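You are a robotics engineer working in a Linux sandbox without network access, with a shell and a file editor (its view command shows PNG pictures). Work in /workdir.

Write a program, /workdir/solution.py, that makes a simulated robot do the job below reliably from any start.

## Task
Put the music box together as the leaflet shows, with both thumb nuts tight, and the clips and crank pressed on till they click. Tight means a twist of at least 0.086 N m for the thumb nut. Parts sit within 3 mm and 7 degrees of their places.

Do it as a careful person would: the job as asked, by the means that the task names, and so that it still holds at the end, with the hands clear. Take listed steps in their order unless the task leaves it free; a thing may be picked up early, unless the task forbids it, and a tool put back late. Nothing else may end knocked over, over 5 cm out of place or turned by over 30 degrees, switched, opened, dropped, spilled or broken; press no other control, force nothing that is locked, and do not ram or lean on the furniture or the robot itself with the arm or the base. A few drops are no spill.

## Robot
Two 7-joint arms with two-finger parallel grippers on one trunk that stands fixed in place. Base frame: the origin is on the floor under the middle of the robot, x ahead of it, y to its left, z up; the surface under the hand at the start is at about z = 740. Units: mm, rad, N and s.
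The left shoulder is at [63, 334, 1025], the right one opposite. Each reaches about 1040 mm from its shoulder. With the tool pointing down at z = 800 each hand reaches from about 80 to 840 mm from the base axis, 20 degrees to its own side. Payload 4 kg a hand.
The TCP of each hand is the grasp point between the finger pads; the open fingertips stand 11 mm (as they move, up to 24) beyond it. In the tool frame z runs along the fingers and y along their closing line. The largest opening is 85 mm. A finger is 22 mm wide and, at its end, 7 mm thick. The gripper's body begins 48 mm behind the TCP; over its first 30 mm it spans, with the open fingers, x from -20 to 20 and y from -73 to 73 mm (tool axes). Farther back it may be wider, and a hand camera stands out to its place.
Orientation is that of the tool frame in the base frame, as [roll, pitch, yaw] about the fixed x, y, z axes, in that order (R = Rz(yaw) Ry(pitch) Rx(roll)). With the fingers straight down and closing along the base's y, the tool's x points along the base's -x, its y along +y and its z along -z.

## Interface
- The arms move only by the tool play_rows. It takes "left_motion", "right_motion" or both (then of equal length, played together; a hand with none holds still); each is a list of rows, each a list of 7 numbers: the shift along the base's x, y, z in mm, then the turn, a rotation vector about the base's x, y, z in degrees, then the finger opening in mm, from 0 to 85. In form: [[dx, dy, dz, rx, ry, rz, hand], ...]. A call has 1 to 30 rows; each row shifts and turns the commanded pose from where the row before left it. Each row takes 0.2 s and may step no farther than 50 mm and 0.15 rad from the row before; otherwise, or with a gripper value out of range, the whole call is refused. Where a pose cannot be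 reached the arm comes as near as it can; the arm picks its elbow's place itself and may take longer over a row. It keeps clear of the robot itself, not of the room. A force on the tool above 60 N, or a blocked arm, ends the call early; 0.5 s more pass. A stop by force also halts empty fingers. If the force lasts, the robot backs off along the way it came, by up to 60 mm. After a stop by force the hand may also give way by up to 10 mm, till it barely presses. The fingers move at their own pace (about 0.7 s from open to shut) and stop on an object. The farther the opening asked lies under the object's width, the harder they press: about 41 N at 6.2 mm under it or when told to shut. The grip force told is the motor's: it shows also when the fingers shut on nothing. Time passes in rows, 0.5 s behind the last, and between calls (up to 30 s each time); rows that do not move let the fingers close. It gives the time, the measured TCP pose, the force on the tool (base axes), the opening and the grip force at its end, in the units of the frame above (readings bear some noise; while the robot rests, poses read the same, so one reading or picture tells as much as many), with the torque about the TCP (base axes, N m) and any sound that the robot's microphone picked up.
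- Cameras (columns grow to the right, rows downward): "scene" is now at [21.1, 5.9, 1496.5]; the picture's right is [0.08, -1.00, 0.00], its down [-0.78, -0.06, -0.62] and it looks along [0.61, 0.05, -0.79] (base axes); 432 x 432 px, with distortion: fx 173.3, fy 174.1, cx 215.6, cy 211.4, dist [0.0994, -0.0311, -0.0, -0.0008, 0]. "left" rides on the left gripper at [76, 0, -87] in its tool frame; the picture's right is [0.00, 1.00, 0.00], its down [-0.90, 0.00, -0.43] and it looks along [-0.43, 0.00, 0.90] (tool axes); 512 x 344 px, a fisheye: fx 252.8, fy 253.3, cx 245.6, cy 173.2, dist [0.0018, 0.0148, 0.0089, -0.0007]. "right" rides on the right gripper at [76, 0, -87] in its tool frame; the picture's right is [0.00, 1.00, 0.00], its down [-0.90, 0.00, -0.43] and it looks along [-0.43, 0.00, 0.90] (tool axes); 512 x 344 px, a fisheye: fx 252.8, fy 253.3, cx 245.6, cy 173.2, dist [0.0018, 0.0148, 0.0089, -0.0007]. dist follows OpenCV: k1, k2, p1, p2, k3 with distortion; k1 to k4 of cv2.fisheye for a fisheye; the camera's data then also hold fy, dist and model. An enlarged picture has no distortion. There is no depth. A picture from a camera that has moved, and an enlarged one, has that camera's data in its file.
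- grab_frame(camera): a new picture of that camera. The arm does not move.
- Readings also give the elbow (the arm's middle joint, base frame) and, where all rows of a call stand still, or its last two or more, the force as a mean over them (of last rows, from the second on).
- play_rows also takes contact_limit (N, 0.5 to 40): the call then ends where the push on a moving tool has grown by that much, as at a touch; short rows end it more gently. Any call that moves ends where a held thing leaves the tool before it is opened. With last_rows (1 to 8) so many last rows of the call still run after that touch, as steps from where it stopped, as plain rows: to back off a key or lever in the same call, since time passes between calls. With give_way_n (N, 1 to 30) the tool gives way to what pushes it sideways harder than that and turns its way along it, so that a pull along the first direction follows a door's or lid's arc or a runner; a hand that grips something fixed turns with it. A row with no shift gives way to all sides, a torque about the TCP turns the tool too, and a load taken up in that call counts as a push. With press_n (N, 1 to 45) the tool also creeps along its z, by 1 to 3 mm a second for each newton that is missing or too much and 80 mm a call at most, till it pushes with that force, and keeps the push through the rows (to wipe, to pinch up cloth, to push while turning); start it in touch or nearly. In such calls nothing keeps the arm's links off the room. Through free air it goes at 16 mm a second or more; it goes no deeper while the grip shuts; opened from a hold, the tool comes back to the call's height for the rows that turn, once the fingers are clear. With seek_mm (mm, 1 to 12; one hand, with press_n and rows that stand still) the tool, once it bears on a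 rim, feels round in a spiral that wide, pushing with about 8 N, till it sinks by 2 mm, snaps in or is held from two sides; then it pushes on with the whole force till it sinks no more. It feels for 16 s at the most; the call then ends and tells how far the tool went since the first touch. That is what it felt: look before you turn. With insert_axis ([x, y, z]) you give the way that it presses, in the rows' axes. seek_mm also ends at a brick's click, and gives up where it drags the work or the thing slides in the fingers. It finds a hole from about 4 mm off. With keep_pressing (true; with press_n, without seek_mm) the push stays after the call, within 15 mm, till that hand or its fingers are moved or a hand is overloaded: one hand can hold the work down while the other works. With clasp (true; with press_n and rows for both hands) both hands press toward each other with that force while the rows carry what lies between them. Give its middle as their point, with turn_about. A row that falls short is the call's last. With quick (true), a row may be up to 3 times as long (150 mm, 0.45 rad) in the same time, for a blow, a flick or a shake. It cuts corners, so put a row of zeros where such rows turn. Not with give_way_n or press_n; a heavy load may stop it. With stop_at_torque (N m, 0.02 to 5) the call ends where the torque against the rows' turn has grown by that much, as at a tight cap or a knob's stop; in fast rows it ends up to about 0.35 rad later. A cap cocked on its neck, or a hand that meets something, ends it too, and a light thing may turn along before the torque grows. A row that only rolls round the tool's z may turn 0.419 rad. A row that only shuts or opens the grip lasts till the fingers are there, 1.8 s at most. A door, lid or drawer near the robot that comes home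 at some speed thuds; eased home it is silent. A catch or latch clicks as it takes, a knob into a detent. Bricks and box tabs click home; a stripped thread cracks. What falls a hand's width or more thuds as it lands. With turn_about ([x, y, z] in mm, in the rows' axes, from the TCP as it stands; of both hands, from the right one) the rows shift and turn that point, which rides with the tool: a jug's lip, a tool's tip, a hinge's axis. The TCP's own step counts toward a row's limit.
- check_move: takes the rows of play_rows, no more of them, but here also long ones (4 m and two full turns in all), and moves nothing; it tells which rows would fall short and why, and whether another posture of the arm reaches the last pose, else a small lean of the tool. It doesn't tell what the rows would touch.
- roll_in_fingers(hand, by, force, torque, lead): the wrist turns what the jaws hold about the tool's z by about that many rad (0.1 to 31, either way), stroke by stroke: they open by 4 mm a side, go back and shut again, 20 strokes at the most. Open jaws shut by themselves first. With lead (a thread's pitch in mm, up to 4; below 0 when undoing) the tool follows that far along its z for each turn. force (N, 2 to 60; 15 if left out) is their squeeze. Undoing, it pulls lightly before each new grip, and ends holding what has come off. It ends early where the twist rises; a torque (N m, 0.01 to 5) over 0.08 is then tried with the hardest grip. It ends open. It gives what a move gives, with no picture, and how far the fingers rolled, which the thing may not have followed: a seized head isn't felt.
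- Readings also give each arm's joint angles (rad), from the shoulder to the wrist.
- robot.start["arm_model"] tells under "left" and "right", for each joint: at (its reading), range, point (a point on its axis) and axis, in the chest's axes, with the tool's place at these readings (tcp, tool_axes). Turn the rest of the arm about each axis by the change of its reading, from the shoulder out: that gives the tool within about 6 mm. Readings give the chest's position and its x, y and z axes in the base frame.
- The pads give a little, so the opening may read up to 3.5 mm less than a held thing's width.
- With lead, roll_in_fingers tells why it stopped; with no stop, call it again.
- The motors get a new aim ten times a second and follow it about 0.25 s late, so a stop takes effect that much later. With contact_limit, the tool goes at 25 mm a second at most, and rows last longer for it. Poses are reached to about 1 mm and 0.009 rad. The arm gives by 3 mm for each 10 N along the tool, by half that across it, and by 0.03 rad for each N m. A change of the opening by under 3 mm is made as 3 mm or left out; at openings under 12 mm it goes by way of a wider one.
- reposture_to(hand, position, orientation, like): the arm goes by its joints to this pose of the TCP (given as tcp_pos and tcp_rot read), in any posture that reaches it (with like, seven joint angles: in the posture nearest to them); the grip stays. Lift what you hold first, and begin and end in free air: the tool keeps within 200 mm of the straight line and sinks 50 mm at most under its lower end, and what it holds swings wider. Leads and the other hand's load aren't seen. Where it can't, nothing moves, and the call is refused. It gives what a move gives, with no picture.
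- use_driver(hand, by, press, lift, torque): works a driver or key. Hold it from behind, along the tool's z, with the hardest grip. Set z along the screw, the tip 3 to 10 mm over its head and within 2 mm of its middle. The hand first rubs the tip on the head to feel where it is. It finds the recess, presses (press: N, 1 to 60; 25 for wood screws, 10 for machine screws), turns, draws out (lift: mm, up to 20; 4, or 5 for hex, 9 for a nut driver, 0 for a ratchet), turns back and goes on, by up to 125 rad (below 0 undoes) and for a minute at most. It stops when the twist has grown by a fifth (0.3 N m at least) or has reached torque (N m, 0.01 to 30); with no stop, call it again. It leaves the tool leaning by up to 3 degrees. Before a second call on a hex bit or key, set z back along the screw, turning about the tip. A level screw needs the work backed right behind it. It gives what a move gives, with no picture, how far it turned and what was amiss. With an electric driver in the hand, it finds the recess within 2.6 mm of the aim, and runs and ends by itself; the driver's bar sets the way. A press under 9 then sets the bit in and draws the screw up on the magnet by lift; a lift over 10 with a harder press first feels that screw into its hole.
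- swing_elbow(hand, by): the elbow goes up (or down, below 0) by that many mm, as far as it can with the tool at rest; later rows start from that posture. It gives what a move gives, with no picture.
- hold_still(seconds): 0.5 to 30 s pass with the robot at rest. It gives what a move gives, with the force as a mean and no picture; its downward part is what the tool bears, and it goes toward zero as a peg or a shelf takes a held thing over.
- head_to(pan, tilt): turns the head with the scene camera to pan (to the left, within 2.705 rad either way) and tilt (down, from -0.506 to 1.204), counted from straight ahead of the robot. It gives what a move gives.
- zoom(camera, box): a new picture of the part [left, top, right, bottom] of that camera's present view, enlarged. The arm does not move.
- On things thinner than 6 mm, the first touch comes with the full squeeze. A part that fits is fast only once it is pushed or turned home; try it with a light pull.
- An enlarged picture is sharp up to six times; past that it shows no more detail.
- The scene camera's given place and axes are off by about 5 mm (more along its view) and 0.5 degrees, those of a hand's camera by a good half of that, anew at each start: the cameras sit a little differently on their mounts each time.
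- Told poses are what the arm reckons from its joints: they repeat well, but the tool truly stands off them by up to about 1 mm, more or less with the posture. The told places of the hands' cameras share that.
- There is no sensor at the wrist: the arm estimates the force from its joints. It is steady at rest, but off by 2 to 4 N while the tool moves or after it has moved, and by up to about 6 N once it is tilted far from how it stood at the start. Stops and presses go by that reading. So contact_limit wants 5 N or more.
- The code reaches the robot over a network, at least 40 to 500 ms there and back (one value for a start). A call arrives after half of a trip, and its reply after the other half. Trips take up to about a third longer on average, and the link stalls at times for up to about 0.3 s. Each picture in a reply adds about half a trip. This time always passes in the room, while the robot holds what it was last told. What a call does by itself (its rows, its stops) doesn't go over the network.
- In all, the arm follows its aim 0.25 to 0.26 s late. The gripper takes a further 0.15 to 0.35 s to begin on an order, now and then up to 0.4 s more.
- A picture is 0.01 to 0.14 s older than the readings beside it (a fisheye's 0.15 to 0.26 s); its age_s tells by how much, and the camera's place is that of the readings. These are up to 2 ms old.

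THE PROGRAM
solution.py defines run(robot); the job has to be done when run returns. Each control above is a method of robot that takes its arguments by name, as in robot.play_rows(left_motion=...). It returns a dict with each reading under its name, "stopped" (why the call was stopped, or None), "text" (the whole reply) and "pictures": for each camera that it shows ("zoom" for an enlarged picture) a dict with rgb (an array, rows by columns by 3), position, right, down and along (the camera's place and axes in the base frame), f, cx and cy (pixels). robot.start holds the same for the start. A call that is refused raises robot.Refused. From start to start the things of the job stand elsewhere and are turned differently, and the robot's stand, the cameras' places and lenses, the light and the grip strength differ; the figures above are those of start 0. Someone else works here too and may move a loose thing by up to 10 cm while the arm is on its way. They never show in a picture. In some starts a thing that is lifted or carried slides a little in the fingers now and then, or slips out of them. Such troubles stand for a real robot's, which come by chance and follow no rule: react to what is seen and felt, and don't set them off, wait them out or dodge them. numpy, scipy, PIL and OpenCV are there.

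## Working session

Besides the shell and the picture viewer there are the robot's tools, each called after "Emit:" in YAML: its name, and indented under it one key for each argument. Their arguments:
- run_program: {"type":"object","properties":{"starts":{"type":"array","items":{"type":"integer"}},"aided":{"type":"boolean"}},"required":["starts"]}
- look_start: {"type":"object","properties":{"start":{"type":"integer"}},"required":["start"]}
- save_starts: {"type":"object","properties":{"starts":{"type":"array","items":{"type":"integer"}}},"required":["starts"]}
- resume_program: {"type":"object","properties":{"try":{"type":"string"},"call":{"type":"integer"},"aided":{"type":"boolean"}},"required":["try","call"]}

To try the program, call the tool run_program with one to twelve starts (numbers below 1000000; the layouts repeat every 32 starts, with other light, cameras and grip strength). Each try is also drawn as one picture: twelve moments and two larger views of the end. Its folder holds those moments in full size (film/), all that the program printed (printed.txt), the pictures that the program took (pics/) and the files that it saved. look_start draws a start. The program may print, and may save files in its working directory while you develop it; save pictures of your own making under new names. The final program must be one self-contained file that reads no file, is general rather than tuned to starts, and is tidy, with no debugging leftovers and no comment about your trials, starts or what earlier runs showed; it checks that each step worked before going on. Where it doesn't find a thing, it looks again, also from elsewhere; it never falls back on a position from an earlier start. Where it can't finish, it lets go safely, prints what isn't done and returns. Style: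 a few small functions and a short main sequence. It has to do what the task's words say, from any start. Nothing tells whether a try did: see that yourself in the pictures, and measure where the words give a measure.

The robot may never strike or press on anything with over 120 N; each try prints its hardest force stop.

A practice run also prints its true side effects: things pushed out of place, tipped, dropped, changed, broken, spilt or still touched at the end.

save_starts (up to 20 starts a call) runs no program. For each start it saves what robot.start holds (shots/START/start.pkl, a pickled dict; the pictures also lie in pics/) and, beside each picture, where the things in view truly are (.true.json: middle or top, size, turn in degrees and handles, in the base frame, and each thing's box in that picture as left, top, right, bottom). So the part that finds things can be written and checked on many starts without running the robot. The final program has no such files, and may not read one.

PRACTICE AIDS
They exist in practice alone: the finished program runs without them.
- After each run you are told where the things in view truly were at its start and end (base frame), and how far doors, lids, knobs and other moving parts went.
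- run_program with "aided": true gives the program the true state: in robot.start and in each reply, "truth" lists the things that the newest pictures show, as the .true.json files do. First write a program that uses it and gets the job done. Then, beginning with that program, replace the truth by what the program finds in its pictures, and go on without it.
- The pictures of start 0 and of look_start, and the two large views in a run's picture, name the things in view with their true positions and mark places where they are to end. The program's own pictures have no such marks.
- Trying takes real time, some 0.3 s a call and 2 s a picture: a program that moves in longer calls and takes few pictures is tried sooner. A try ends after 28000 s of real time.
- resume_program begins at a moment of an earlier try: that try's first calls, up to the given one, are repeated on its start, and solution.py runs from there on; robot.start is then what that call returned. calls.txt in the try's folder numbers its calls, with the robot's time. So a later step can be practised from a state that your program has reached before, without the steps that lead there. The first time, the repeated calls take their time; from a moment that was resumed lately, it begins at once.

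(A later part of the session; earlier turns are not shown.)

```bash
cd /workdir && wc -l src/*.py && cat src/70_skills.py
```

```text
  334 src/10_geometry.py
  143 src/20_parts.py
  317 src/30_vision.py
  184 src/40_arms.py
  184 src/50_planning.py
  215 src/60_bench.py
  477 src/70_skills.py
 1854 total
# ---------------------------------------------------------------- taking and carrying

HOVER = 45
GIVE = 0.15     # how far the arm gives for each newton
PITCH = 1.0     # of the studs' thread
TIGHT = 0.18    # N m, with a margin over what the task asks for


@dataclass(eq=False)
class Hold:
    """A part in a hand."""
    arm: Arm
    part: Part
    grasp: np.ndarray   # the tool's pose in the part's frame
    width: float
    fast: bool = False  # whether the part needs no more than to sit in its seat

    def load(self):
        cloud = self.part.kind.shape.cloud
        return apply(inv(self.grasp), cloud[::len(cloud) // 400 + 1])

    def holds(self):
        """Whether the part is still between the fingers; notes where that puts it."""
        self.part.pose = self.arm.pose @ inv(self.grasp)
        return self.arm.read('finger_gap') > 2 and self.arm.read('grip_force') > 10


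def look(bench):
    """Measures how the held part sits in the fingers."""
    hold, kind = bench.hold, bench.hold.part.kind
    if not hold.holds():
        raise Trouble(f'the {kind.name} is not in the fingers')
    view, = behind([hold.arm.picture(hold.part.middle, kind.shape.radius + 4)], bench.screens(1, hold.part))
    pose, score = in_hand(kind, inv(hold.grasp), view.within(view.tool))
    if score < 0.5:
        raise Trouble(f'the {kind.name} sits badly in the fingers')
    hold.grasp = inv(pose)


def grip(bench, part, arm, grasp, width):
    """Comes down on a part, looks once more and shuts the fingers on it."""
    kind, terrain, tool = part.kind, Terrain(bench.things(part)), part.pose @ grasp
    play = min((7, 5, PLAY), key=lambda play: min(terrain.crowding(raised(tool, [1]), width, play)[0], 10 * play) - play / 100)
    bench.travel(arm, backed(tool, HOVER), width + 2 * play)
    views = behind([arm.picture(part.middle, kind.shape.radius + 8)], bench.screens(-2, part))
    pose, score = match(kind.shape, part.pose, views, (2, 2, 2, 2, 2, 0.8), fine=0.5)
    if score < 0.55 and (not bench.doubt(part) or score < 0.35):
        raise Trouble(f'the {kind.name} is no longer where it was')
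    part.pose, part.measured = kind.like(pose, part.pose), False
    arm.glide(backed(part.pose @ grasp, 30))
    if arm.feel(part.pose @ grasp) > 3:
        raise Trouble(f'the fingers do not get down round the {kind.name}')
    arm.set_gap(0)
    if abs(arm.read('finger_gap') - width) > 4:
        arm.set_gap(max(width, arm.read('finger_gap')) + 2 * PLAY)
        raise Trouble(f'the fingers missed the {kind.name}')
    bench.hold = Hold(arm, part, inv(part.pose) @ arm.pose, width)


def lift(arm):
    arm.feel(backed(arm.pose, 30), 15)


def pick_up(bench):
    """Lifts the gripped part, aslant if it lies on the table under an overhang, and measures how it is held."""
    hold = bench.hold
    shifts = np.multiply.outer((0, 12, 24) if hold.part.middle[2] < 35 else [0], spins(8)[:, :3, 0]).reshape(-1, 3)
    tools = frame(shifts) @ backed(hold.arm.pose, 30)
    room = Terrain(bench.things(hold.part)).room(tools, np.vstack([*hand_points(hold.width, 0), hold.load()]), 2)
    hold.arm.feel(tools[np.argmax(np.minimum(room, 0))], 15)
    look(bench)


def let_go(bench):
    """Opens the fingers, if they hold something, and lifts them clear."""
    hold, bench.hold = bench.hold, None
    if hold:
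        hold.holds()
        hold.arm.set_gap(max(hold.width + 2 * PLAY, hold.arm.read('finger_gap') + 3))
        lift(hold.arm)


def set_down(bench, rest):
    hold = bench.hold
    bench.travel(hold.arm, raised(rest, 30) @ hold.grasp)
    with suppress(Trouble):
        look(bench)
        hold.arm.glide(raised(rest, 20) @ hold.grasp)
    hold.arm.feel(raised(rest, -2) @ hold.grasp)
    let_go(bench)


def unload(bench):
    """Sets the held part down on a free place, or takes note that it has fallen."""
    hold, arm, part = bench.hold, bench.hold.arm, bench.hold.part
    terrain = Terrain(bench.things(part))
    if hold.holds():
        rests = (rests_for(part.kind, terrain, part.pose)[:, None] @ part.kind.twins).reshape(-1, 4, 4)
        tools, bench.offered = raised(rests, 3) @ hold.grasp, None
        cost = np.minimum(terrain.effort(arm, tools, hold.width), 10 + arm.strain(tools) + tools[:, 2, 2])
        set_down(bench, rests[np.argmin(cost)])
    else:
        bench.hold, part.pose = None, raised(part.pose, -terrain.room(part.pose, part.kind.shape.cloud, 0))


def draw_out(bench, part):
    """Draws a part, under the shut fingertips, away from what hems it in. If even that can't be, it is sought anew."""
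    terrain, cloud = Terrain(bench.things(part)), apply(part.pose, part.kind.shape.cloud)
    ways, level = 35 * spins(16)[:, :3, 0], min(terrain.room(frame(), cloud, 0), 0)
    blocked = sum(terrain.room(frame(share * ways), cloud, 0) < level - 2 for share in (0.3, 0.6, 1))
    room = sum(np.minimum(terrain.room(frame(ways), cloud, margin), 0) for margin in (12, 26, 40))
    way = ways[np.argmax(room - 300 * blocked - norm((part.middle + ways + 120 * X) * (1, 0.3, 0)) / 3)]
    top = cloud[np.argmax(cloud[:, 2] - norm(cloud - part.middle - way / 20) / 4)]
    arm, tools = bench.nearest_arm(top), touches(top, -Z)
    cost = sum(terrain.effort(arm, frame(shift) @ tools, 0, 0) for shift in (O, way))
    if cost.min() == np.inf:
        return bench.lose(part)
    bench.travel(arm, raised(tools[np.argmin(cost)], 12))
    arm.feel(raised(arm.pose, -15))
    arm.press(-Z, 8, way)
    part.pose = frame(way) @ part.pose


def recover(bench):
    """Gets the hands empty and off the work after a step has gone wrong."""
    for arm in bench.busy:
        lift(arm)
    if bench.hold:
        unload(bench)
    if any(part.measured for part in bench.parts):
        bench.find_case()


# ---------------------------------------------------------------- fitting

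@dataclass(eq=False)
class Seat:
    """Where on the case a part belongs."""
    kind: Kind
    pose: np.ndarray
    inward: np.ndarray      # the way that the part goes in
    depth: float            # how far out it first meets its seat
    short: float            # how far out the hand that brings it leaves off
    fasten: object          # what does the rest
    button: tuple = None    # the point of the part that is pushed on
    asides: tuple = ()      # how far aside further tries are aimed, if it is not to feel round for its way in
    sights: tuple = ()      # points of the case to look at as well, where the seat alone does not show how it stands
    spins: tuple = (0,)     # by how many degrees it may be turned about its z
    slack: float = 2.2      # by how much it may seem to stop short, or go too far, when it is in
    limits: tuple = (0.5, 4.5, 6)   # the least score, the most mm aside and degrees askew with which it looks home

    def out(self, distance):
        return frame(np.multiply.outer(distance, -self.inward))

    def goals(self, distance):
        return self.out(distance) @ self.pose @ turn(Z, self.spins)

    def unfit(self, grasps):
        """The cost of grasps for this seat: a nut has to lie on the tool's axis and stand out of the fingers."""
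        if self.kind is not NUT:
            return 0
        middle = inv(grasps)[..., :3, 3]
        return (beyond(norm(middle[..., :2]), 0, 2.2) + beyond(norm(grasps[..., :2, 2]), 0, 0.09)
                + beyond(tip_of(22) - middle[..., 2], 5, 7.2))

    def costs(self, bench, terrain):
        """How hard it is to bring the part in, for each goal, arm and grasp."""
        cost = np.mean([[efforts(bench.arms, terrain, self.kind, bench.case @ goal) for goal in self.goals(distance)]
                        for distance in (self.short, self.depth + 12)], 0).min(1) + self.unfit(grasps_of(self.kind)[0])
        cost[:, [arm.outward * self.inward[1] > 0 for arm in bench.arms]] = np.inf
        return cost + (np.array(self.spins)[:, None, None] / 40) ** 2


@contextmanager
def steadied(bench, worker):
    """Meanwhile the other hand holds the case down, by the clip on its own side."""
    arm, = (arm for arm in bench.arms if arm is not worker)
    terrain = Terrain([*bench.things(), (HAND, worker.pose)])
    tools = touches(apply(bench.case, np.array([*POSTS[arm.outward < 0], 85.5])), -Z)
    tools = tools[arm.outward * tools[:, 1, 2] < -0.45]
    tool = tools[np.argmin(terrain.effort(arm, raised(tools, 8), 0, 0))]
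    arm.set_gap(0)
    bench.fixtures.append((HAND, tool))
    try:
        arm.glide(*route(arm, terrain, raised(tool, 8)))
        arm.feel(raised(tool, -3))
        arm.press(-Z, 40)
        arm.press(-Z, 40, GIVE * arm.force * (1, 1, 0), keep_pressing=True)
        yield
    finally:
        bench.fixtures.pop()
        arm.glide(raised(arm.pose, 30), pace=8)
        arm.glide(frame((0, 150 * arm.outward, 80)) @ arm.pose)
        arm.go_home()


def line_up(bench, seat, end):
    """Brings the held part by sight to 3 mm before its seat, on its way to a pose on the case."""
    hold, arm = bench.hold, bench.hold.arm
    look(bench)
    if seat.unfit(hold.grasp) == np.inf:
        raise Trouble(f'the {seat.kind.name} has slid in the fingers')
    sights = [(end[:3, 3], 110), *((np.array(point), 45) for point in seat.sights)]
    case = bench.sight_case([arm.picture(apply(bench.case, point), radius) for point, radius in sights])
    start = case @ seat.out(seat.depth - seat.short + 3) @ end @ hold.grasp
    if norm((start - arm.pose)[:3, 3]) > 20:
        bench.travel(arm, seat.out(9) @ start)
    arm.glide(start, pace=8)


def feel_in(bench, seat):
    """Feels the lined-up part into its seat, or draws it back again; tells whether it is in."""
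    hold, arm = bench.hold, bench.hold.arm
    start, inward, way = arm.pose, bench.case[:3, :3] @ seat.inward, seat.depth - seat.short + 3

    def gone():
        return dot((arm.pose - start)[:3, 3], inward)

    arm.play(frame((way + seat.slack - 1.2) * inward) @ start, pace=2, pause=2, contact_limit=7)
    for force in (10, 14):
        if gone() < way - seat.slack and hold.holds() and not seat.asides:
            arm.press(inward, force, seek_mm=2.5)
        elif 7 < gone() < way - seat.slack:
            arm.feel(frame((way - gone()) * inward) @ arm.pose, force)
    inside = hold.holds() and gone() > way - seat.slack and norm(np.cross((arm.pose - start)[:3, 3], inward)) < 5.5
    if not inside or gone() > way + seat.slack:
        arm.glide(frame(((way if inside else -2) - gone()) * inward) @ arm.pose, pace=4)
    return inside


def insert(bench, seat, end):
    line_up(bench, seat, end)
    for aside in (O, *(seat.asides or (O, O))):
        line_up(bench, seat, frame(aside) @ end)
        if feel_in(bench, seat):
            return
    raise Trouble(f'the {seat.kind.name} does not go in')


def bear_on(arm, inward, forces):
    """Presses harder and harder till something clicks, and eases off. The last newtons come from the arm's own give."""
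    for force in itertools.takewhile(lambda _: not arm.link.clicked, forces):
        arm.press(inward, min(force, 45))
        if force > 45 and not arm.link.clicked:
            arm.play(frame(2 * GIVE * (force - 45) * inward) @ arm.pose, pace=0.5, pause=3)
    arm.press(inward, 4)


def push(bench, seat, hold, forces):
    """Pushes on a part with the shut fingers."""
    arm, inward, terrain = hold.arm, bench.case[:3, :3] @ seat.inward, Terrain(bench.things())
    here, home = (apply(pose, np.array(seat.button)) for pose in (hold.part.pose, bench.case @ seat.pose))
    tools, out = touches(home, inward), max(dot(home - here, inward), 2.5)
    cost = sum(terrain.effort(arm, frame(-(out + gap) * inward) @ tools, 0, 0) for gap in (5, 10))
    tool = tools[np.argmin(cost + apart(tools, arm.pose) / 150)]
    bench.travel(arm, frame(-(out + 10) * inward) @ tool)
    if arm.feel(frame(6 * inward) @ tool) > 2.5:
        bear_on(arm, inward, forces)
    arm.glide(frame(-20 * inward) @ arm.pose, pace=6)


def leave(bench, seat, hold):
    """For parts that their weight keeps in place."""
    if not bench.hold:
        bench.offered = None
        raise Trouble(f'the {seat.kind.name} does not sit right')
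    let_go(bench)


def lay_in(bench, seat, hold):
    """A cylinder that has tipped in the fingers has a collar on top of a post, and is first slid toward its low end."""
    if bench.hold:
        with suppress(Trouble):
            look(bench)
        axle = (hold.arm.pose @ inv(hold.grasp))[:3, 1]
        if abs(axle[2]) > 0.025:
            hold.arm.feel(frame(-2 * np.sign(axle[2]) * axle) @ hold.arm.pose)
    leave(bench, seat, hold)


def push_on(bench, seat, hold):
    """Lets a part go and pushes it on with the fingertips till it clicks."""
    let_go(bench)
    if not bench.link.clicked:
        push(bench, seat, hold, (20, 33, 45, 52))


def press_on(bench, seat, hold):
    """The same, after a first try in the grip, with less force than would make the fingers slide."""
    if bench.hold:
        bear_on(hold.arm, bench.case[:3, :3] @ seat.inward, (16, 24))
    push_on(bench, seat, hold)


def slide_home(bench, seat, hold):
    forces = [12] if bench.hold else [25]
    let_go(bench)
    push(bench, seat, hold, forces)


def screw_down(bench, seat, hold):
    """Turns a nut down its stud till it is tight, after backing it off if this is not the first go."""
    def tighten():
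        stops = (roll(by=20, lead=PITCH, torque=TIGHT)['stopped'] for _ in range(3))
        return 'torque' in next(filter(None, stops), '')

    roll = partial(bench.link.call, 'roll_in_fingers', hand=hold.arm.name)
    if not bench.hold:
        grip(bench, hold.part, hold.arm, hold.grasp, hold.width)
        roll(by=-8, lead=-PITCH, force=40)
    hold.fast = tighten() and tighten()     # the twist reads unsteadily, so one stop alone may come early
    let_go(bench)


def sits_home(bench, seat, hold):
    """Looks, from a second side if in doubt, whether a part is all the way in its seat."""
    arm, part, kind, cloud = hold.arm, hold.part, seat.kind, apply(seat.pose, seat.kind.shape.cloud)
    point, (least, aside, askew) = apply(bench.case, cloud[~CASE.contains(cloud)].mean(0)), seat.limits
    for doubt in (np.full(3, 2), 2 + np.abs(seat.inward) * seat.depth / 3):
        views = bench.hand_pictures(point, max(kind.shape.radius + 14, 55), part, arm)
        case = bench.sight_case([*views, arm.picture(apply(bench.case, 45 * Z), 130)])
        home = kind.like(case @ seat.pose, part.pose)
        pose, score = match(kind.shape, home, behind(views, bench.screens(-1, part)), (3, 3, 3, *doubt), fine=0.5)
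        part.pose = kind.like(pose, home) if score > least else home
        shift = (part.pose - home)[:3, 3] @ case[:3, :3]
        out = -dot(shift, seat.inward) if score > least and norm(np.cross(shift, seat.inward)) < aside else np.inf
        if out < 2.5 and apart(part.pose, home) < askew:
            return True
        bench.poor_eyes.append(views[0].eye)
    if out > seat.depth - 2:
        bench.offered = None
        raise Trouble(f'the {kind.name} is not in its seat')
    return False


def secure(bench, seat, hold, end=None):
    """Puts a part in, if it is still held, and fastens it; the case is held down against a push from the side."""
    with nullcontext() if seat.inward[2] else steadied(bench, hold.arm):
        bench.link.clicked = False
        if bench.hold:
            insert(bench, seat, end)
        seat.fasten(bench, seat, hold)


def mount(bench, seat, end):
    """Brings the held part to a pose on the case, and fastens it."""
    hold, arm = bench.hold, bench.hold.arm
    bench.travel(arm, raised(bench.case @ end, 105 - apply(end, seat.kind.shape.cloud)[:, 2].min()) @ hold.grasp)
    bench.offered, bench.link.clicked, hold.fast = hold, False, seat.kind not in (CLIP, CRANK, NUT)
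    look(bench)
    bench.sight_case([arm.picture(apply(bench.case, end[:3, 3]), 150)])
    bench.travel(arm, bench.case @ seat.out(seat.depth - seat.short + 12) @ end @ hold.grasp)
    secure(bench, seat, hold, end)


def finish(bench, seat):
    """Works on the part in a seat till it is heard or seen to be home."""
    hold = bench.offered
    for tries in itertools.count():
        home = bench.link.clicked or sits_home(bench, seat, hold)
        if tries == 2 or bench.link.clicked or home and hold.fast:
            break
        bench.clear()
        secure(bench, seat, hold)
    if not home:
        raise Stuck(f'the {seat.kind.name} does not go home')
    if not bench.link.clicked and not hold.fast:
        print(f'The {seat.kind.name} looks home, but has given no sign that it is fast.')
    bench.offered, hold.part.pose, hold.part.measured, hold.part.fitted = None, bench.case @ seat.pose, True, True
    return hold


def choose(bench, seat):
    """The loose part that lies on the case or else is easiest to bring to a seat, and its next move."""
    loose, options = [part for part in bench.parts if part.kind is seat.kind and not part.fitted], []
    if not loose:
        raise Trouble(f'the {seat.kind.name} is nowhere to be seen')
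    for part in [part for part in loose if part.middle[2] > 40] or loose:
        terrain, goals = Terrain(bench.things(part)), bench.case @ seat.goals(seat.short)
        options.append((part, plan(bench.arms, terrain, seat.kind, part.pose, goals, seat.costs(bench, terrain))))
    part, move = min(options, key=lambda option: option[1].cost)
    if move.cost == np.inf:
        if bench.doubt(part):
            draw_out(bench, part)
        raise Trouble(f'no hand can get at the {seat.kind.name} as it lies')
    return part, move


def fill(bench, seat):
    """Takes a part to a seat, by way of rests if it has to be turned over or change hands, and mounts it."""
    for _ in range(7):
        if bench.offered:
            return finish(bench, seat)
        bench.locate(seat.kind)
        part, move = choose(bench, seat)
        grip(bench, part, move.arm, move.grasp, move.width)
        pick_up(bench)
        if move.last:
            mount(bench, seat, inv(bench.case) @ move.end)
        else:
            set_down(bench, move.end)
    raise Trouble(f'the {seat.kind.name} does not come to lie well')


# ---------------------------------------------------------------- the job

SEATS = [   # in the leaflet's order
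    Seat(CYLINDER, frame((18, -6, 70)), -Z, 10, 0, lay_in, slack=7),
    *(Seat(CLIP, frame((*post, 68.5)), -Z, 7.5, 2.5, press_on, button=(0, 0, 17),
           asides=tuple(np.outer((-1, 1, 0, -2, 2, 0), 0.6 * X)), limits=(0.5, 2, 6)) for post in POSTS),
    Seat(FLYWHEEL, frame((*BUSH, 46)), -Z, 16, 0, leave),
    Seat(BLOCK, frame((-34, -8, 56)), -Z, 36, 0, leave, limits=(0.5, 4.5, 3)),
    Seat(COMB, frame((-34, -8, 66)), -Z, 16, 5, leave, limits=(0.5, 4.5, 3)),
    *(Seat(NUT, frame((*stud, 79.5)), -Z, 10, 6, screw_down) for stud in STUDS),
    Seat(DRAWER, frame((-68, 0, 10.4)), X, 66, 31, slide_home, button=(-18.2, 0, 12),
         asides=tuple(1.1 * side for side in (-Y, Z, -Z, Y, Z - Y, -Z - Y, Z + Y, Y - Z)),
         sights=((-55, 95, 42), (-55, -95, 42))),
    Seat(CRANK, frame((18, -112.5, 69.7), np.column_stack([-Z, X, -Y])), Y, 12.5, 2.5, push_on, button=(0, 0, 17.2),
         asides=tuple(-1.5 * turn(Y, (30, -30, 90, -90, 150, -150))[:, :3, 2]), spins=(0, -15, 15, -30, 30)),
    Seat(COVER, frame(39 * Z), -Z, 50, 0, leave, slack=4, limits=(0.7, 4.5, 1.6))]


def insist(bench, step, *arguments):
    """Does a step; after a mishap it frees the hands and begins that step again."""
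    mishap, bench.poor_eyes, bench.doubts = None, [], []
    for _ in range(10):
        try:
            if mishap:
                print(f'Trying again: {mishap}.')
                recover(bench)
            return step(bench, *arguments)
        except Stuck:
            raise
        except Trouble as trouble:
            mishap = trouble
    raise mishap


def survey(bench):
    """Finds the kit, and measures where each of its parts lies."""
    insist(bench, Bench.find_board)
    bench.sort_out(bench.head_pictures(), 0.53)
    for arm in bench.arms:
        insist(bench, Bench.align, arm)
    for kind in KIT:
        insist(bench, Bench.locate, kind)


def press_again(bench, done):
    """After something has popped off: presses on what has clicked before, and strikes off what has left its seat."""
    bench.link.popped = False
    for seat in [seat for seat in done if seat.kind in (CLIP, CRANK)]:
        try:
            sits_home(bench, seat, done[seat])
            bench.clear()
            secure(bench, seat, done[seat])
        except Trouble:
            part = done.pop(seat).part
            part.fitted = part.measured = False


def run(robot):
    bench, done = Bench(robot), {}
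    try:
        survey(bench)
        while seat := next((seat for seat in SEATS if seat not in done), None):
            done[seat] = insist(bench, fill, seat)
            if bench.link.popped:
                press_again(bench, done)
        print('The music box is put together.')
    except Trouble as trouble:
        print(f'Stopped: {trouble}. Not fitted: {", ".join(seat.kind.name for seat in SEATS if seat not in done)}.')
        with suppress(Trouble):
            recover(bench)
    with suppress(Trouble):
        let_go(bench)
        bench.clear()
```

```bash
cd /workdir && cat src/50_planning.py src/60_bench.py
```

```text
# ---------------------------------------------------------------- planning

PLAY = 3.5      # room between each open finger and the part
DETOUR = 1.5    # the cost of setting a part down on its way


class Terrain:
    """How high things stand over each square millimetre of the table."""
    CORNER, SIZE = np.array([-350, -650]), np.array([800, 1300])

    def __init__(self, things):
        top = np.full(self.SIZE, -8, np.float32)
        points = np.vstack([apply(pose, shape.cloud) for shape, pose in things])
        np.maximum.at(top, self.cells(points), points[:, 2])
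        self.tops = {0: cv2.morphologyEx(top, cv2.MORPH_CLOSE, np.ones((9, 9)))}

    def cells(self, points):
        return tuple(np.moveaxis(np.clip(points[..., :2] - self.CORNER + 0.5, 0, self.SIZE - 1).astype(int), -1, 0))

    def room(self, poses, points, margin):
        """For each pose, the least height of some points over what stands within a margin of them."""
        if poses.ndim > 2 and len(poses) > 200:
            return np.concatenate([self.room(half, points, margin) for half in np.array_split(poses, 2)])
        if margin not in self.tops:
            self.tops[margin] = cv2.dilate(self.tops[0], cv2.getStructuringElement(cv2.MORPH_ELLIPSE, (2 * margin + 1,) * 2))
        points = apply(poses, points)
        return (points[..., 2] - self.tops[margin][self.cells(points)]).min(-1)

    def crowding(self, tools, width, play):
        """How near the hand, open by some play round a width, comes to things on its way down to poses; endless if it hits."""
        cost = np.zeros(len(tools))
        for points, margin, least in zip(hand_points(width, play), (1, 4, 12), (0.8, 2, 8)):
            left = cost < np.inf
            cost[left] += 0.5 * beyond(self.room(tools[left], points, margin), 3 * least, least)
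            cost[left] += 0.3 * (self.room(tools[left], points, 2 * margin + 2) < 0)
        return cost

    def effort(self, arm, tools, width, play=PLAY):
        """How hard it is for an arm to come down to tool poses; endless where it can't."""
        cost = beyond(between(-tools[..., :3, 2], Z), 0, 68) + 1.5 * beyond(np.abs(tools[..., 2, 1]), 0, 0.75)
        for height in (0, 50):
            cost[cost < np.inf] += arm.strain(raised(tools[cost < np.inf], height)) / 2
        cost[cost < np.inf] += self.crowding(tools[cost < np.inf], width, play)
        return cost


@cache
def grasps_of(kind):
    """The ways to hold a kind of part: the tool's poses in its frame, the widths, and how poorly each one holds."""
    found, cloud = [], Shape(kind.shape.solids, 1.2).cloud
    choices = range(0, 360, 15), range(-9, 10, 3), (-2.5, -1, 1, 3, 5, 7.5, 11, 15)
    pitch, aside, deep = np.array(list(itertools.product(*choices))).T
    for middle, line, width in ((np.array(m), line, w) for m, lines, w in kind.pinches for line in lines):
        pinch, tip = frame(middle) @ tipping(Y, line), tip_of(width)
        tools = turn(Y, pitch) @ frame(np.outer(aside, X) + np.outer(deep - tip, Z))
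        points = apply(inv(pinch), cloud)
        *faces, proud = (apply(inv(tools), points[chosen][::chosen.sum() // 300 + 1]) for chosen in (
            *(np.abs(points[:, 1] - side * width / 2) < 0.5 for side in (1, -1)), np.abs(points[:, 1]) > width / 2 + 0.8))
        free = ~((np.abs(proud[..., 0]) < 12.5) & (proud[..., 2] < tip + 1.5)).any(1)
        depths = [np.where(np.abs(face[free, :, 0]) < 10, tip - face[free, :, 2], 0) for face in faces]
        held = np.array([(np.abs(depth - 19) < 18).sum(1) for depth in depths])
        share = (held / held.max(1, keepdims=True, initial=1)).min(0)
        cost = 2.2 * beyond(share, 1, 0.1) + 1.5 * beyond(depths[0].max(1), 17, 0) + 0.03 * np.abs(aside[free])
        found += [(pinch @ tool, width, c) for tool, c in zip(tools[free], cost) if c < np.inf]
    return tuple(map(np.array, zip(*found)))


def efforts(arms, terrain, kind, pose, chosen=True):
    """The effort of holding a part at a pose: for each of its twins, each arm and each of the chosen grasps."""
    grasps, widths, _ = grasps_of(kind)
    cost = np.full((len(kind.twins), len(arms), len(grasps)), np.inf)
    for (i, arm), width in itertools.product(enumerate(arms), set(widths)):
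        these = chosen & (widths == width)
        cost[:, i, these] = terrain.effort(arm, (pose @ kind.twins)[:, None] @ grasps[these], width)
    return cost


def rests_for(kind, terrain, pose):
    """Poses in which a part can be set down, on the freest places along the mat: as it usually lies, or as it does now."""
    room = np.minimum(cv2.distanceTransform(np.uint8(np.abs(terrain.tops[0]) < 1), cv2.DIST_L2, 5), kind.shape.radius + 50)
    cells = np.argwhere(room > 0.8 * kind.shape.radius + 8)
    places, room = cells + terrain.CORNER, room[tuple(cells.T)]
    places = {tuple(places[np.argmax(room - norm(places - (-120, y)) / 3)]) for y in range(-280, 281, 140)}
    poses, usual = [], between((pose @ kind.twins)[:, None, 2, :3], np.array(kind.rests)).min() < 25
    for up in kind.rests if usual else [*kind.rests, pose[2, :3]]:
        upright = kind.axis is not None and abs(dot(kind.axis, up)) > 0.99
        poses += [frame((*place, 0)) @ spin @ resting(kind.shape, up) for place in places for spin in spins(1 if upright else 8)]
    return np.array(poses)


@dataclass
class Move:
    """A way to take a part somewhere."""
    cost: float
    arm: Arm
    grasp: np.ndarray   # the tool's pose in the part's frame
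    width: float
    end: np.ndarray     # the part's pose at the end
    last: bool          # whether that is its goal


def plan(arms, terrain, kind, start, goals, onward):
    """The best next move of a part, given the cost of bringing it to each goal with each arm and grasp.

    Where no grasp serves both ends well, the part first goes to a rest, to be taken anew by either hand.
    """
    grasps, widths, poorness = grasps_of(kind)
    start = raised(start, np.clip(-terrain.room(start, kind.shape.cloud, 0), 0, 2))
    ends, taking = list(goals), efforts(arms, terrain, kind, start) + poorness
    if taking.min() + onward.min() + DETOUR < (taking + onward.min(0)).min():
        useful = (np.minimum(taking.min(0), onward.min(0)).min(0) < np.inf) | (RANDOM.random(len(grasps)) < 0.15)
        rests = list(rests_for(kind, terrain, start))
        leaving, retaking = (np.array([efforts(arms, terrain, kind, raised(rest, drop), useful).min(0) for rest in rests])
                             for drop in (3, 0))
        ends, leaving = ends + rests, np.minimum(leaving + 1, retaking)
        for _ in range(3):
            from_rests = (retaking + poorness + onward.min(0)).min((1, 2), keepdims=True)
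            onward = np.concatenate([onward[:len(goals)], leaving + DETOUR + from_rests])
    cost = taking + onward.min(0)
    twin, side, index = np.unravel_index(np.argmin(cost), cost.shape)
    arm, grasp, end = arms[side], kind.twins[twin] @ grasps[index], np.argmin(onward[:, side, index])
    poses = ends[end] @ kind.twins
    pose = poses[np.argmin(terrain.effort(arm, raised(poses, 3) @ grasp, widths[index]))]
    return Move(cost.min(), arm, grasp, widths[index], pose, end < len(goals))


def backed(tool, distance):
    """The tool drawn back from a part: as nearly upward as the pads can slide."""
    return frame(distance * unit(Z - tool[2, 1] * tool[:3, 1])) @ tool


def touches(point, direction):
    """Tool poses in which the shut fingers' tips push on a point in a direction."""
    leans = turn(Y, np.arange(-75, 76, 15))
    contacts = np.outer(np.sign(leans[:, 2, 0].round(3)), 6.35 * X) + (tip_of(0) - 4.5) * Z + 4.5 * leans[:, 2, :3]
    return (frame(point) @ tipping(Z, direction) @ spins(12)[:, None] @ leans @ frame(-contacts)).reshape(-1, 4, 4)


def straight(arm, start, end):
    """Poses on the straight line between two, turning the way round that the wrist allows."""
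    lean = tipping(start[:3, 2], end[:3, 2])
    roll = np.degrees(angle_about(end[:3, 2], (lean @ start)[:3, 0], end[:3, 0]))
    twist, ways = np.r_[rotvec(lean), (end - start)[:3, 3]], []
    for angle in (roll, roll - np.copysign(360, roll)):
        shares = np.linspace(0, 1, int(max(norm(twist[3:]) / 34, np.hypot(angle, apart(lean, frame())) / 8)) + 2)
        ways.append(nudged(start, shares[:, None] * twist, start[:3, 3]) @ turn(Z, shares * angle))
    return min(ways, key=lambda way: np.abs(np.unwrap(arm.posture(way)[0][:, 6])).max())


def route(arm, terrain, end, load=()):
    """A way for the hand, and the points of its load, up, across and down to a pose."""
    start, points = arm.pose, np.vstack([*hand_points(round(arm.read('finger_gap'), -1), 3), *load])
    halfway = straight(arm, start, end)
    halfway = halfway[len(halfway) // 2]
    upright = frame(halfway[:3, 3], (tipping(halfway[:3, 2], -Z) @ halfway)[:3, :3])
    options = []
    for stops in ([], [upright], *([frame(back * X) @ pose for pose in poses]
                                   for back in (80, -80, -160) for poses in ([upright], [start, end], [start, upright, end]))):
        poses = [start, *stops, end]
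        way = np.concatenate([straight(arm, a, b) for a, b in zip(poses, poses[1:])])
        lift = np.maximum(20 - terrain.room(way, points, 20), 0)
        steps = np.maximum(np.abs(np.subtract.outer(*[np.arange(len(way))] * 2)) - 2, 0)
        way = arm.eased(raised(way, (lift - 12 * steps).max(1)))
        strain = np.minimum(arm.strain(way), 30)
        options.append((strain.max() + strain.mean() + lift.max() / 100 + len(way) / 15, [*way, end]))
    return min(options, key=lambda option: option[0])[1]


def viewpoint(arm, terrain, screens, point, distance, shunned=(), facing=O):
    """A tool pose from which, and from a little to either side of which, the hand's camera sees a point or a face."""
    bearing, slant = np.array(list(itertools.product(range(0, 360, 45), (12, 24, 36)))).T
    cameras = frame(point) @ turn(Z, bearing) @ turn(Y, slant) @ frame(distance * Z)
    tools, eyes = cameras[:, None] @ spins(18) @ turn(X, 172) @ inv(arm.mount), cameras[:, :3, 3]
    around = point + 12 * np.array([X, Y, -X, -Y]) + 6 * Z
    poorness = 3 * np.array([screened(screens, around, eye).mean() for eye in eyes]) + np.abs(slant - 24) / 30
    squarely = unit(eyes - point) @ facing
    poorness += sum(2 * (norm(eyes - eye) < 120) for eye in shunned) - 2 * squarely - 8 * np.abs(squarely)
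    cost = sum(terrain.effort(arm, tools @ frame(side * Y + 25 * Z), OPEN, 0) for side in (-STEREO, STEREO))
    cost += apart(tools, arm.pose) / 200 + poorness[:, None]
    if cost.min() == np.inf:
        raise Trouble('no camera can be brought over the place')
    return tools[np.unravel_index(np.argmin(cost), cost.shape)]


# ---------------------------------------------------------------- what is known of the table

STEREO = 42
TABLE = np.array([(-290, -600, -2), (260, 600, -2)])
CASE_TOP = np.array([(-75, -110, 46), (90, 110, 46)])
KIT = {CYLINDER: 1, COMB: 1, BLOCK: 1, DRAWER: 1, COVER: 1, FLYWHEEL: 1, CRANK: 1, NUT: 2, CLIP: 2}


@dataclass(eq=False)
class Part:
    kind: Kind
    pose: np.ndarray
    measured: bool = False
    fitted: bool = False

    @property
    def middle(self):
        return apply(self.pose, self.kind.shape.middle)

    def among(self, parts):
        return any(other.kind is self.kind and norm(other.middle - self.middle) < 12 for other in parts)


class Bench:
    def __init__(self, robot):
        self.link = Link(robot)
        self.head, self.arms = Camera(self.link, 'scene'), [Arm(self.link, name) for name in ('left', 'right')]
        self.fixtures, self.parts, self.mistakes, self.last_seen = [(BOARD, frame())], [], [], {}
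        self.case, self.busy = frame(), list(self.arms)
        self.poor_eyes = []     # from where a look has been of no use in this step
        self.doubts = []        # the parts, as they then lay, that a hand has given up on in this step
        self.hold = None        # what a hand holds
        self.offered = None     # what has been brought to its seat, and may be in it

    def things(self, but=None):
        return [(CASE, self.case), *self.fixtures, *((part.kind.shape, part.pose) for part in self.parts if part is not but)]

    def screens(self, margin, but=None):
        return [(shape.opaque, pose, margin) for shape, pose in self.things(but)]

    def nearest_arm(self, point):
        return min(self.arms, key=lambda arm: norm(apply(arm.base, arm.shoulder) - point) - 60 * (arm in self.busy))

    def clear(self, but=None):
        """Sends the arms, or all but one, aside."""
        for arm in self.busy:
            if arm is not but:
                if arm.pose[2, 3] < 150:
                    arm.glide(*route(arm, Terrain(self.things()), arm.home))
                arm.go_home()
        self.busy = [but] if but else []

    def travel(self, arm, tool, gap=0):
        """Takes a hand, with what it holds, over everything to a pose; it arrives with the fingers at a gap."""
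        self.clear(arm)
        part, load = (self.hold.part, [self.hold.load()]) if self.hold else (None, [])
        terrain = Terrain(self.things(part))
        rise = 20 - terrain.room(arm.pose, hand_points(0, 0)[0], 20)
        if gap < arm.gap and rise > 0:
            arm.glide(backed(arm.pose, rise), pace=10)
        arm.raise_elbow()
        arm.set_gap(min(gap, arm.gap))
        arm.glide(*route(arm, terrain, tool, load))
        arm.set_gap(gap)

    def head_pictures(self):
        self.clear()
        sights = apply(inv(self.head.base @ self.head_pose), np.array([(-35, y, 10) for y in (420, 140, -140, -420)]))
        return [self.head.zoom(sight[:2] / sight[2], 0) for sight in sights]

    def hand_pictures(self, point, radius, but=None, arm=None, sides=(-STEREO, STEREO), facing=O):
        """Pictures of a ball of space, from a little apart, and not from where a look has been of no use."""
        arm, views = arm or self.nearest_arm(point), []
        distance = np.clip(1.5 * radius + 130, 235, 380)
        tool = viewpoint(arm, Terrain(self.things()), self.screens(2, but), point, distance, self.poor_eyes, facing)
        for side in sides:
            self.travel(arm, tool @ frame(side * Y), OPEN)
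            views.append(arm.picture(point, radius))
        return views

    def find_board(self):
        """Finds the board with the case, and the leaflet behind it, with the head."""
        self.clear()
        for pan, tilt in ((0, 0.85), (0.4, 0.8), (-0.4, 0.8)):
            self.link.call('head_to', pan=pan, tilt=tilt)
            view = self.head.zoom(np.zeros(2), 0.72)
            self.head_pose = inv(self.head.base) @ view.pose
            case, score = best(spot(CASE, 'walnut', [Z], view, np.array([(300, -700, 0), (1100, 700, 0)])))
            if score > 0.5:
                both = Shape(CASE.solids + BOARD.solids, 5)
                kit, score = best(match(both, levelled(case) @ spin, [view], (0.3, 0.3, 2, 8, 8, 8), 'mat', 2)
                                  for spin in spins(2))
            if score > 0.55:
                self.head.base, view.pose = inv(kit) @ self.head.base, inv(kit) @ view.pose
                for arm in self.arms:
                    arm.base = inv(levelled(kit)) @ arm.base
                return self.find_leaflet(view)
        raise Trouble('the case is nowhere to be seen')

    def find_leaflet(self, view):
        finds = spot(LEAFLET, 'steel', [turn(Y, -30)[:3, 2]] * 4, view, np.array([(120, -700, -2), (1200, 700, 0)]))
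        leaflet, score = best(find for find in finds if apply(find[0], LEAFLET.cloud)[:, 0].min() > 100)
        self.fixtures += [(LEAFLET, leaflet)] if score > 0.5 else []

    def align(self, arm):
        """Finds how an arm's camera sits, and where the kit is for that arm."""
        for y in (230, 330, 160):
            self.travel(arm, viewpoint(arm, Terrain(self.things()), [], np.array([-40, y * arm.outward, 0]), 300), OPEN)
            if arm.calibrate():
                views = self.hand_pictures(apply(self.case, 45 * Z), 135, arm=arm)
                case, score = match(CASE, self.case, views, (0.01, 0.01, 1, 7, 7, 2), 'walnut')
                if score > 0.55:
                    arm.base = self.case @ inv(raised(levelled(case), case[2, 3])) @ arm.base
                    return
                self.poor_eyes.append(views[0].eye)
                self.sight_case(views)
        raise Trouble(f'the {arm.name} camera does not show the fingers and the case clearly')

    def sight_case(self, views):
        """Where the case is for the arm that took some pictures. It may slide on the mat, so note is taken of it."""
        views, case, score = behind(views, self.screens(2)[2:]), None, 0.5
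        for turned, shifted, colour in ((0.4, 1.5, None), (4, 15, 'walnut'), (12, 50, 'walnut')):
            if score < 0.62:
                found = match(CASE, self.case, views, (0.3, 0.3, turned, shifted, shifted, 1.5), colour, fine=0.5)
                case, score = best([(case, score + 0.05 * bool(colour)), found])
        if case is None:
            raise Trouble('the case is not to be seen')
        self.move_case(case)
        return raised(case, -case[2, 3] / 2)    # one picture tells its height no better than the mat does

    def find_case(self):
        """Looks at the case afresh, since a mishap may have pushed it far."""
        views = self.hand_pictures(apply(self.case, 45 * Z), 190)
        with suppress(Trouble):
            return self.sight_case(views)
        case, score = best(spot(CASE, 'walnut', [Z], views[0], TABLE + 2 * Z))
        if score > 0.4:
            self.move_case(min(case @ spins(2), key=lambda case: apart(case, self.case)))
        return self.sight_case(views)

    def move_case(self, case):
        for part in (part for part in self.parts if part.fitted):
            part.pose = levelled(case) @ inv(self.case) @ part.pose
        self.case = levelled(case)

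    def doubt(self, part):
        """Takes note that a part has to be measured anew; tells whether that has been done before where it lies."""
        part.measured, again = False, part.among(self.doubts)
        self.doubts.append(copy.copy(part))
        return again

    def missing(self, kind):
        return KIT[kind] - sum(part.kind is kind for part in self.parts)

    def sort_out(self, views, least, areas=(TABLE,)):
        """Takes note of the missing parts that pictures seem to show, the large ones first."""
        for kind in filter(self.missing, KIT):
            finds = [find for view, area in itertools.product(behind(views, self.screens(3)), areas)
                     for find in spot(kind.shape, kind.colour, kind.rests + kind.ups, view, area)]
            for pose, score in sorted(finds, key=lambda find: -find[1]):
                part = Part(kind, pose)
                if score > least and self.missing(kind) and not part.among(self.parts + self.mistakes):
                    self.parts.append(part)

    def inspect(self, part):
        """Measures a part's pose from close by, or strikes it off if it isn't there."""
        kind, pose = part.kind, part.pose
        for _ in range(2):
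            middle = Part(kind, pose).middle
            views = behind(self.hand_pictures(middle, kind.shape.radius + 14, part), self.screens(-2, part))
            pose, score = recognise(kind, pose, views)
            if score < 0.4 or norm(Part(kind, pose).middle - middle) < 10:
                break
        if score < 0.55 or Part(kind, pose).among(other for other in self.parts if other is not part):
            self.lose(part)
            self.mistakes.append(part)
            self.poor_eyes.append(views[0].eye)
        else:
            part.pose, part.measured = self.slot_right(part, pose) if kind is COVER else kind.like(pose, frame()), True

    def slot_right(self, cover, pose):
        """A pose of the cover, turned half round if the other end shows the slot more clearly."""
        def clarity(pose):
            return slot_clarity(pose, *self.hand_pictures(apply(pose, np.array(SLOT)), 45, cover, sides=[0], facing=-pose[:3, 1]))

        cover.pose = pose
        return max(pose @ spins(2), key=clarity)

    def lose(self, part):
        self.parts.remove(part)
        self.last_seen[part.kind] = part.middle * (1, 1, 0)

    def searches(self, kind):
        """Yields pictures, ever more thorough ones, with the least score that counts in them and where to look."""
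        if kind in self.last_seen:
            yield self.hand_pictures(self.last_seen[kind], 160), 0.55, (TABLE, CASE_TOP)
        yield self.head_pictures(), 0.45, (TABLE,)
        for y, x in itertools.product((0, 220, 440, -220, -440), (-150, 90)):
            yield self.hand_pictures(np.array([x, y, 0]), 180, sides=[0]), 0.5, (TABLE, CASE_TOP)

    def locate(self, kind):
        """Looks till all parts of a kind are found and measured, or there's nowhere left to look."""
        searches, pictures, self.mistakes = self.searches(kind), None, []
        while True:
            unsure = [part for part in self.parts if part.kind is kind and not part.measured]
            for part in unsure:
                self.inspect(part)
            if not self.missing(kind):
                return
            pictures = pictures if pictures and unsure else next(searches, None)
            if not pictures:
                return
            self.sort_out(*pictures)
```

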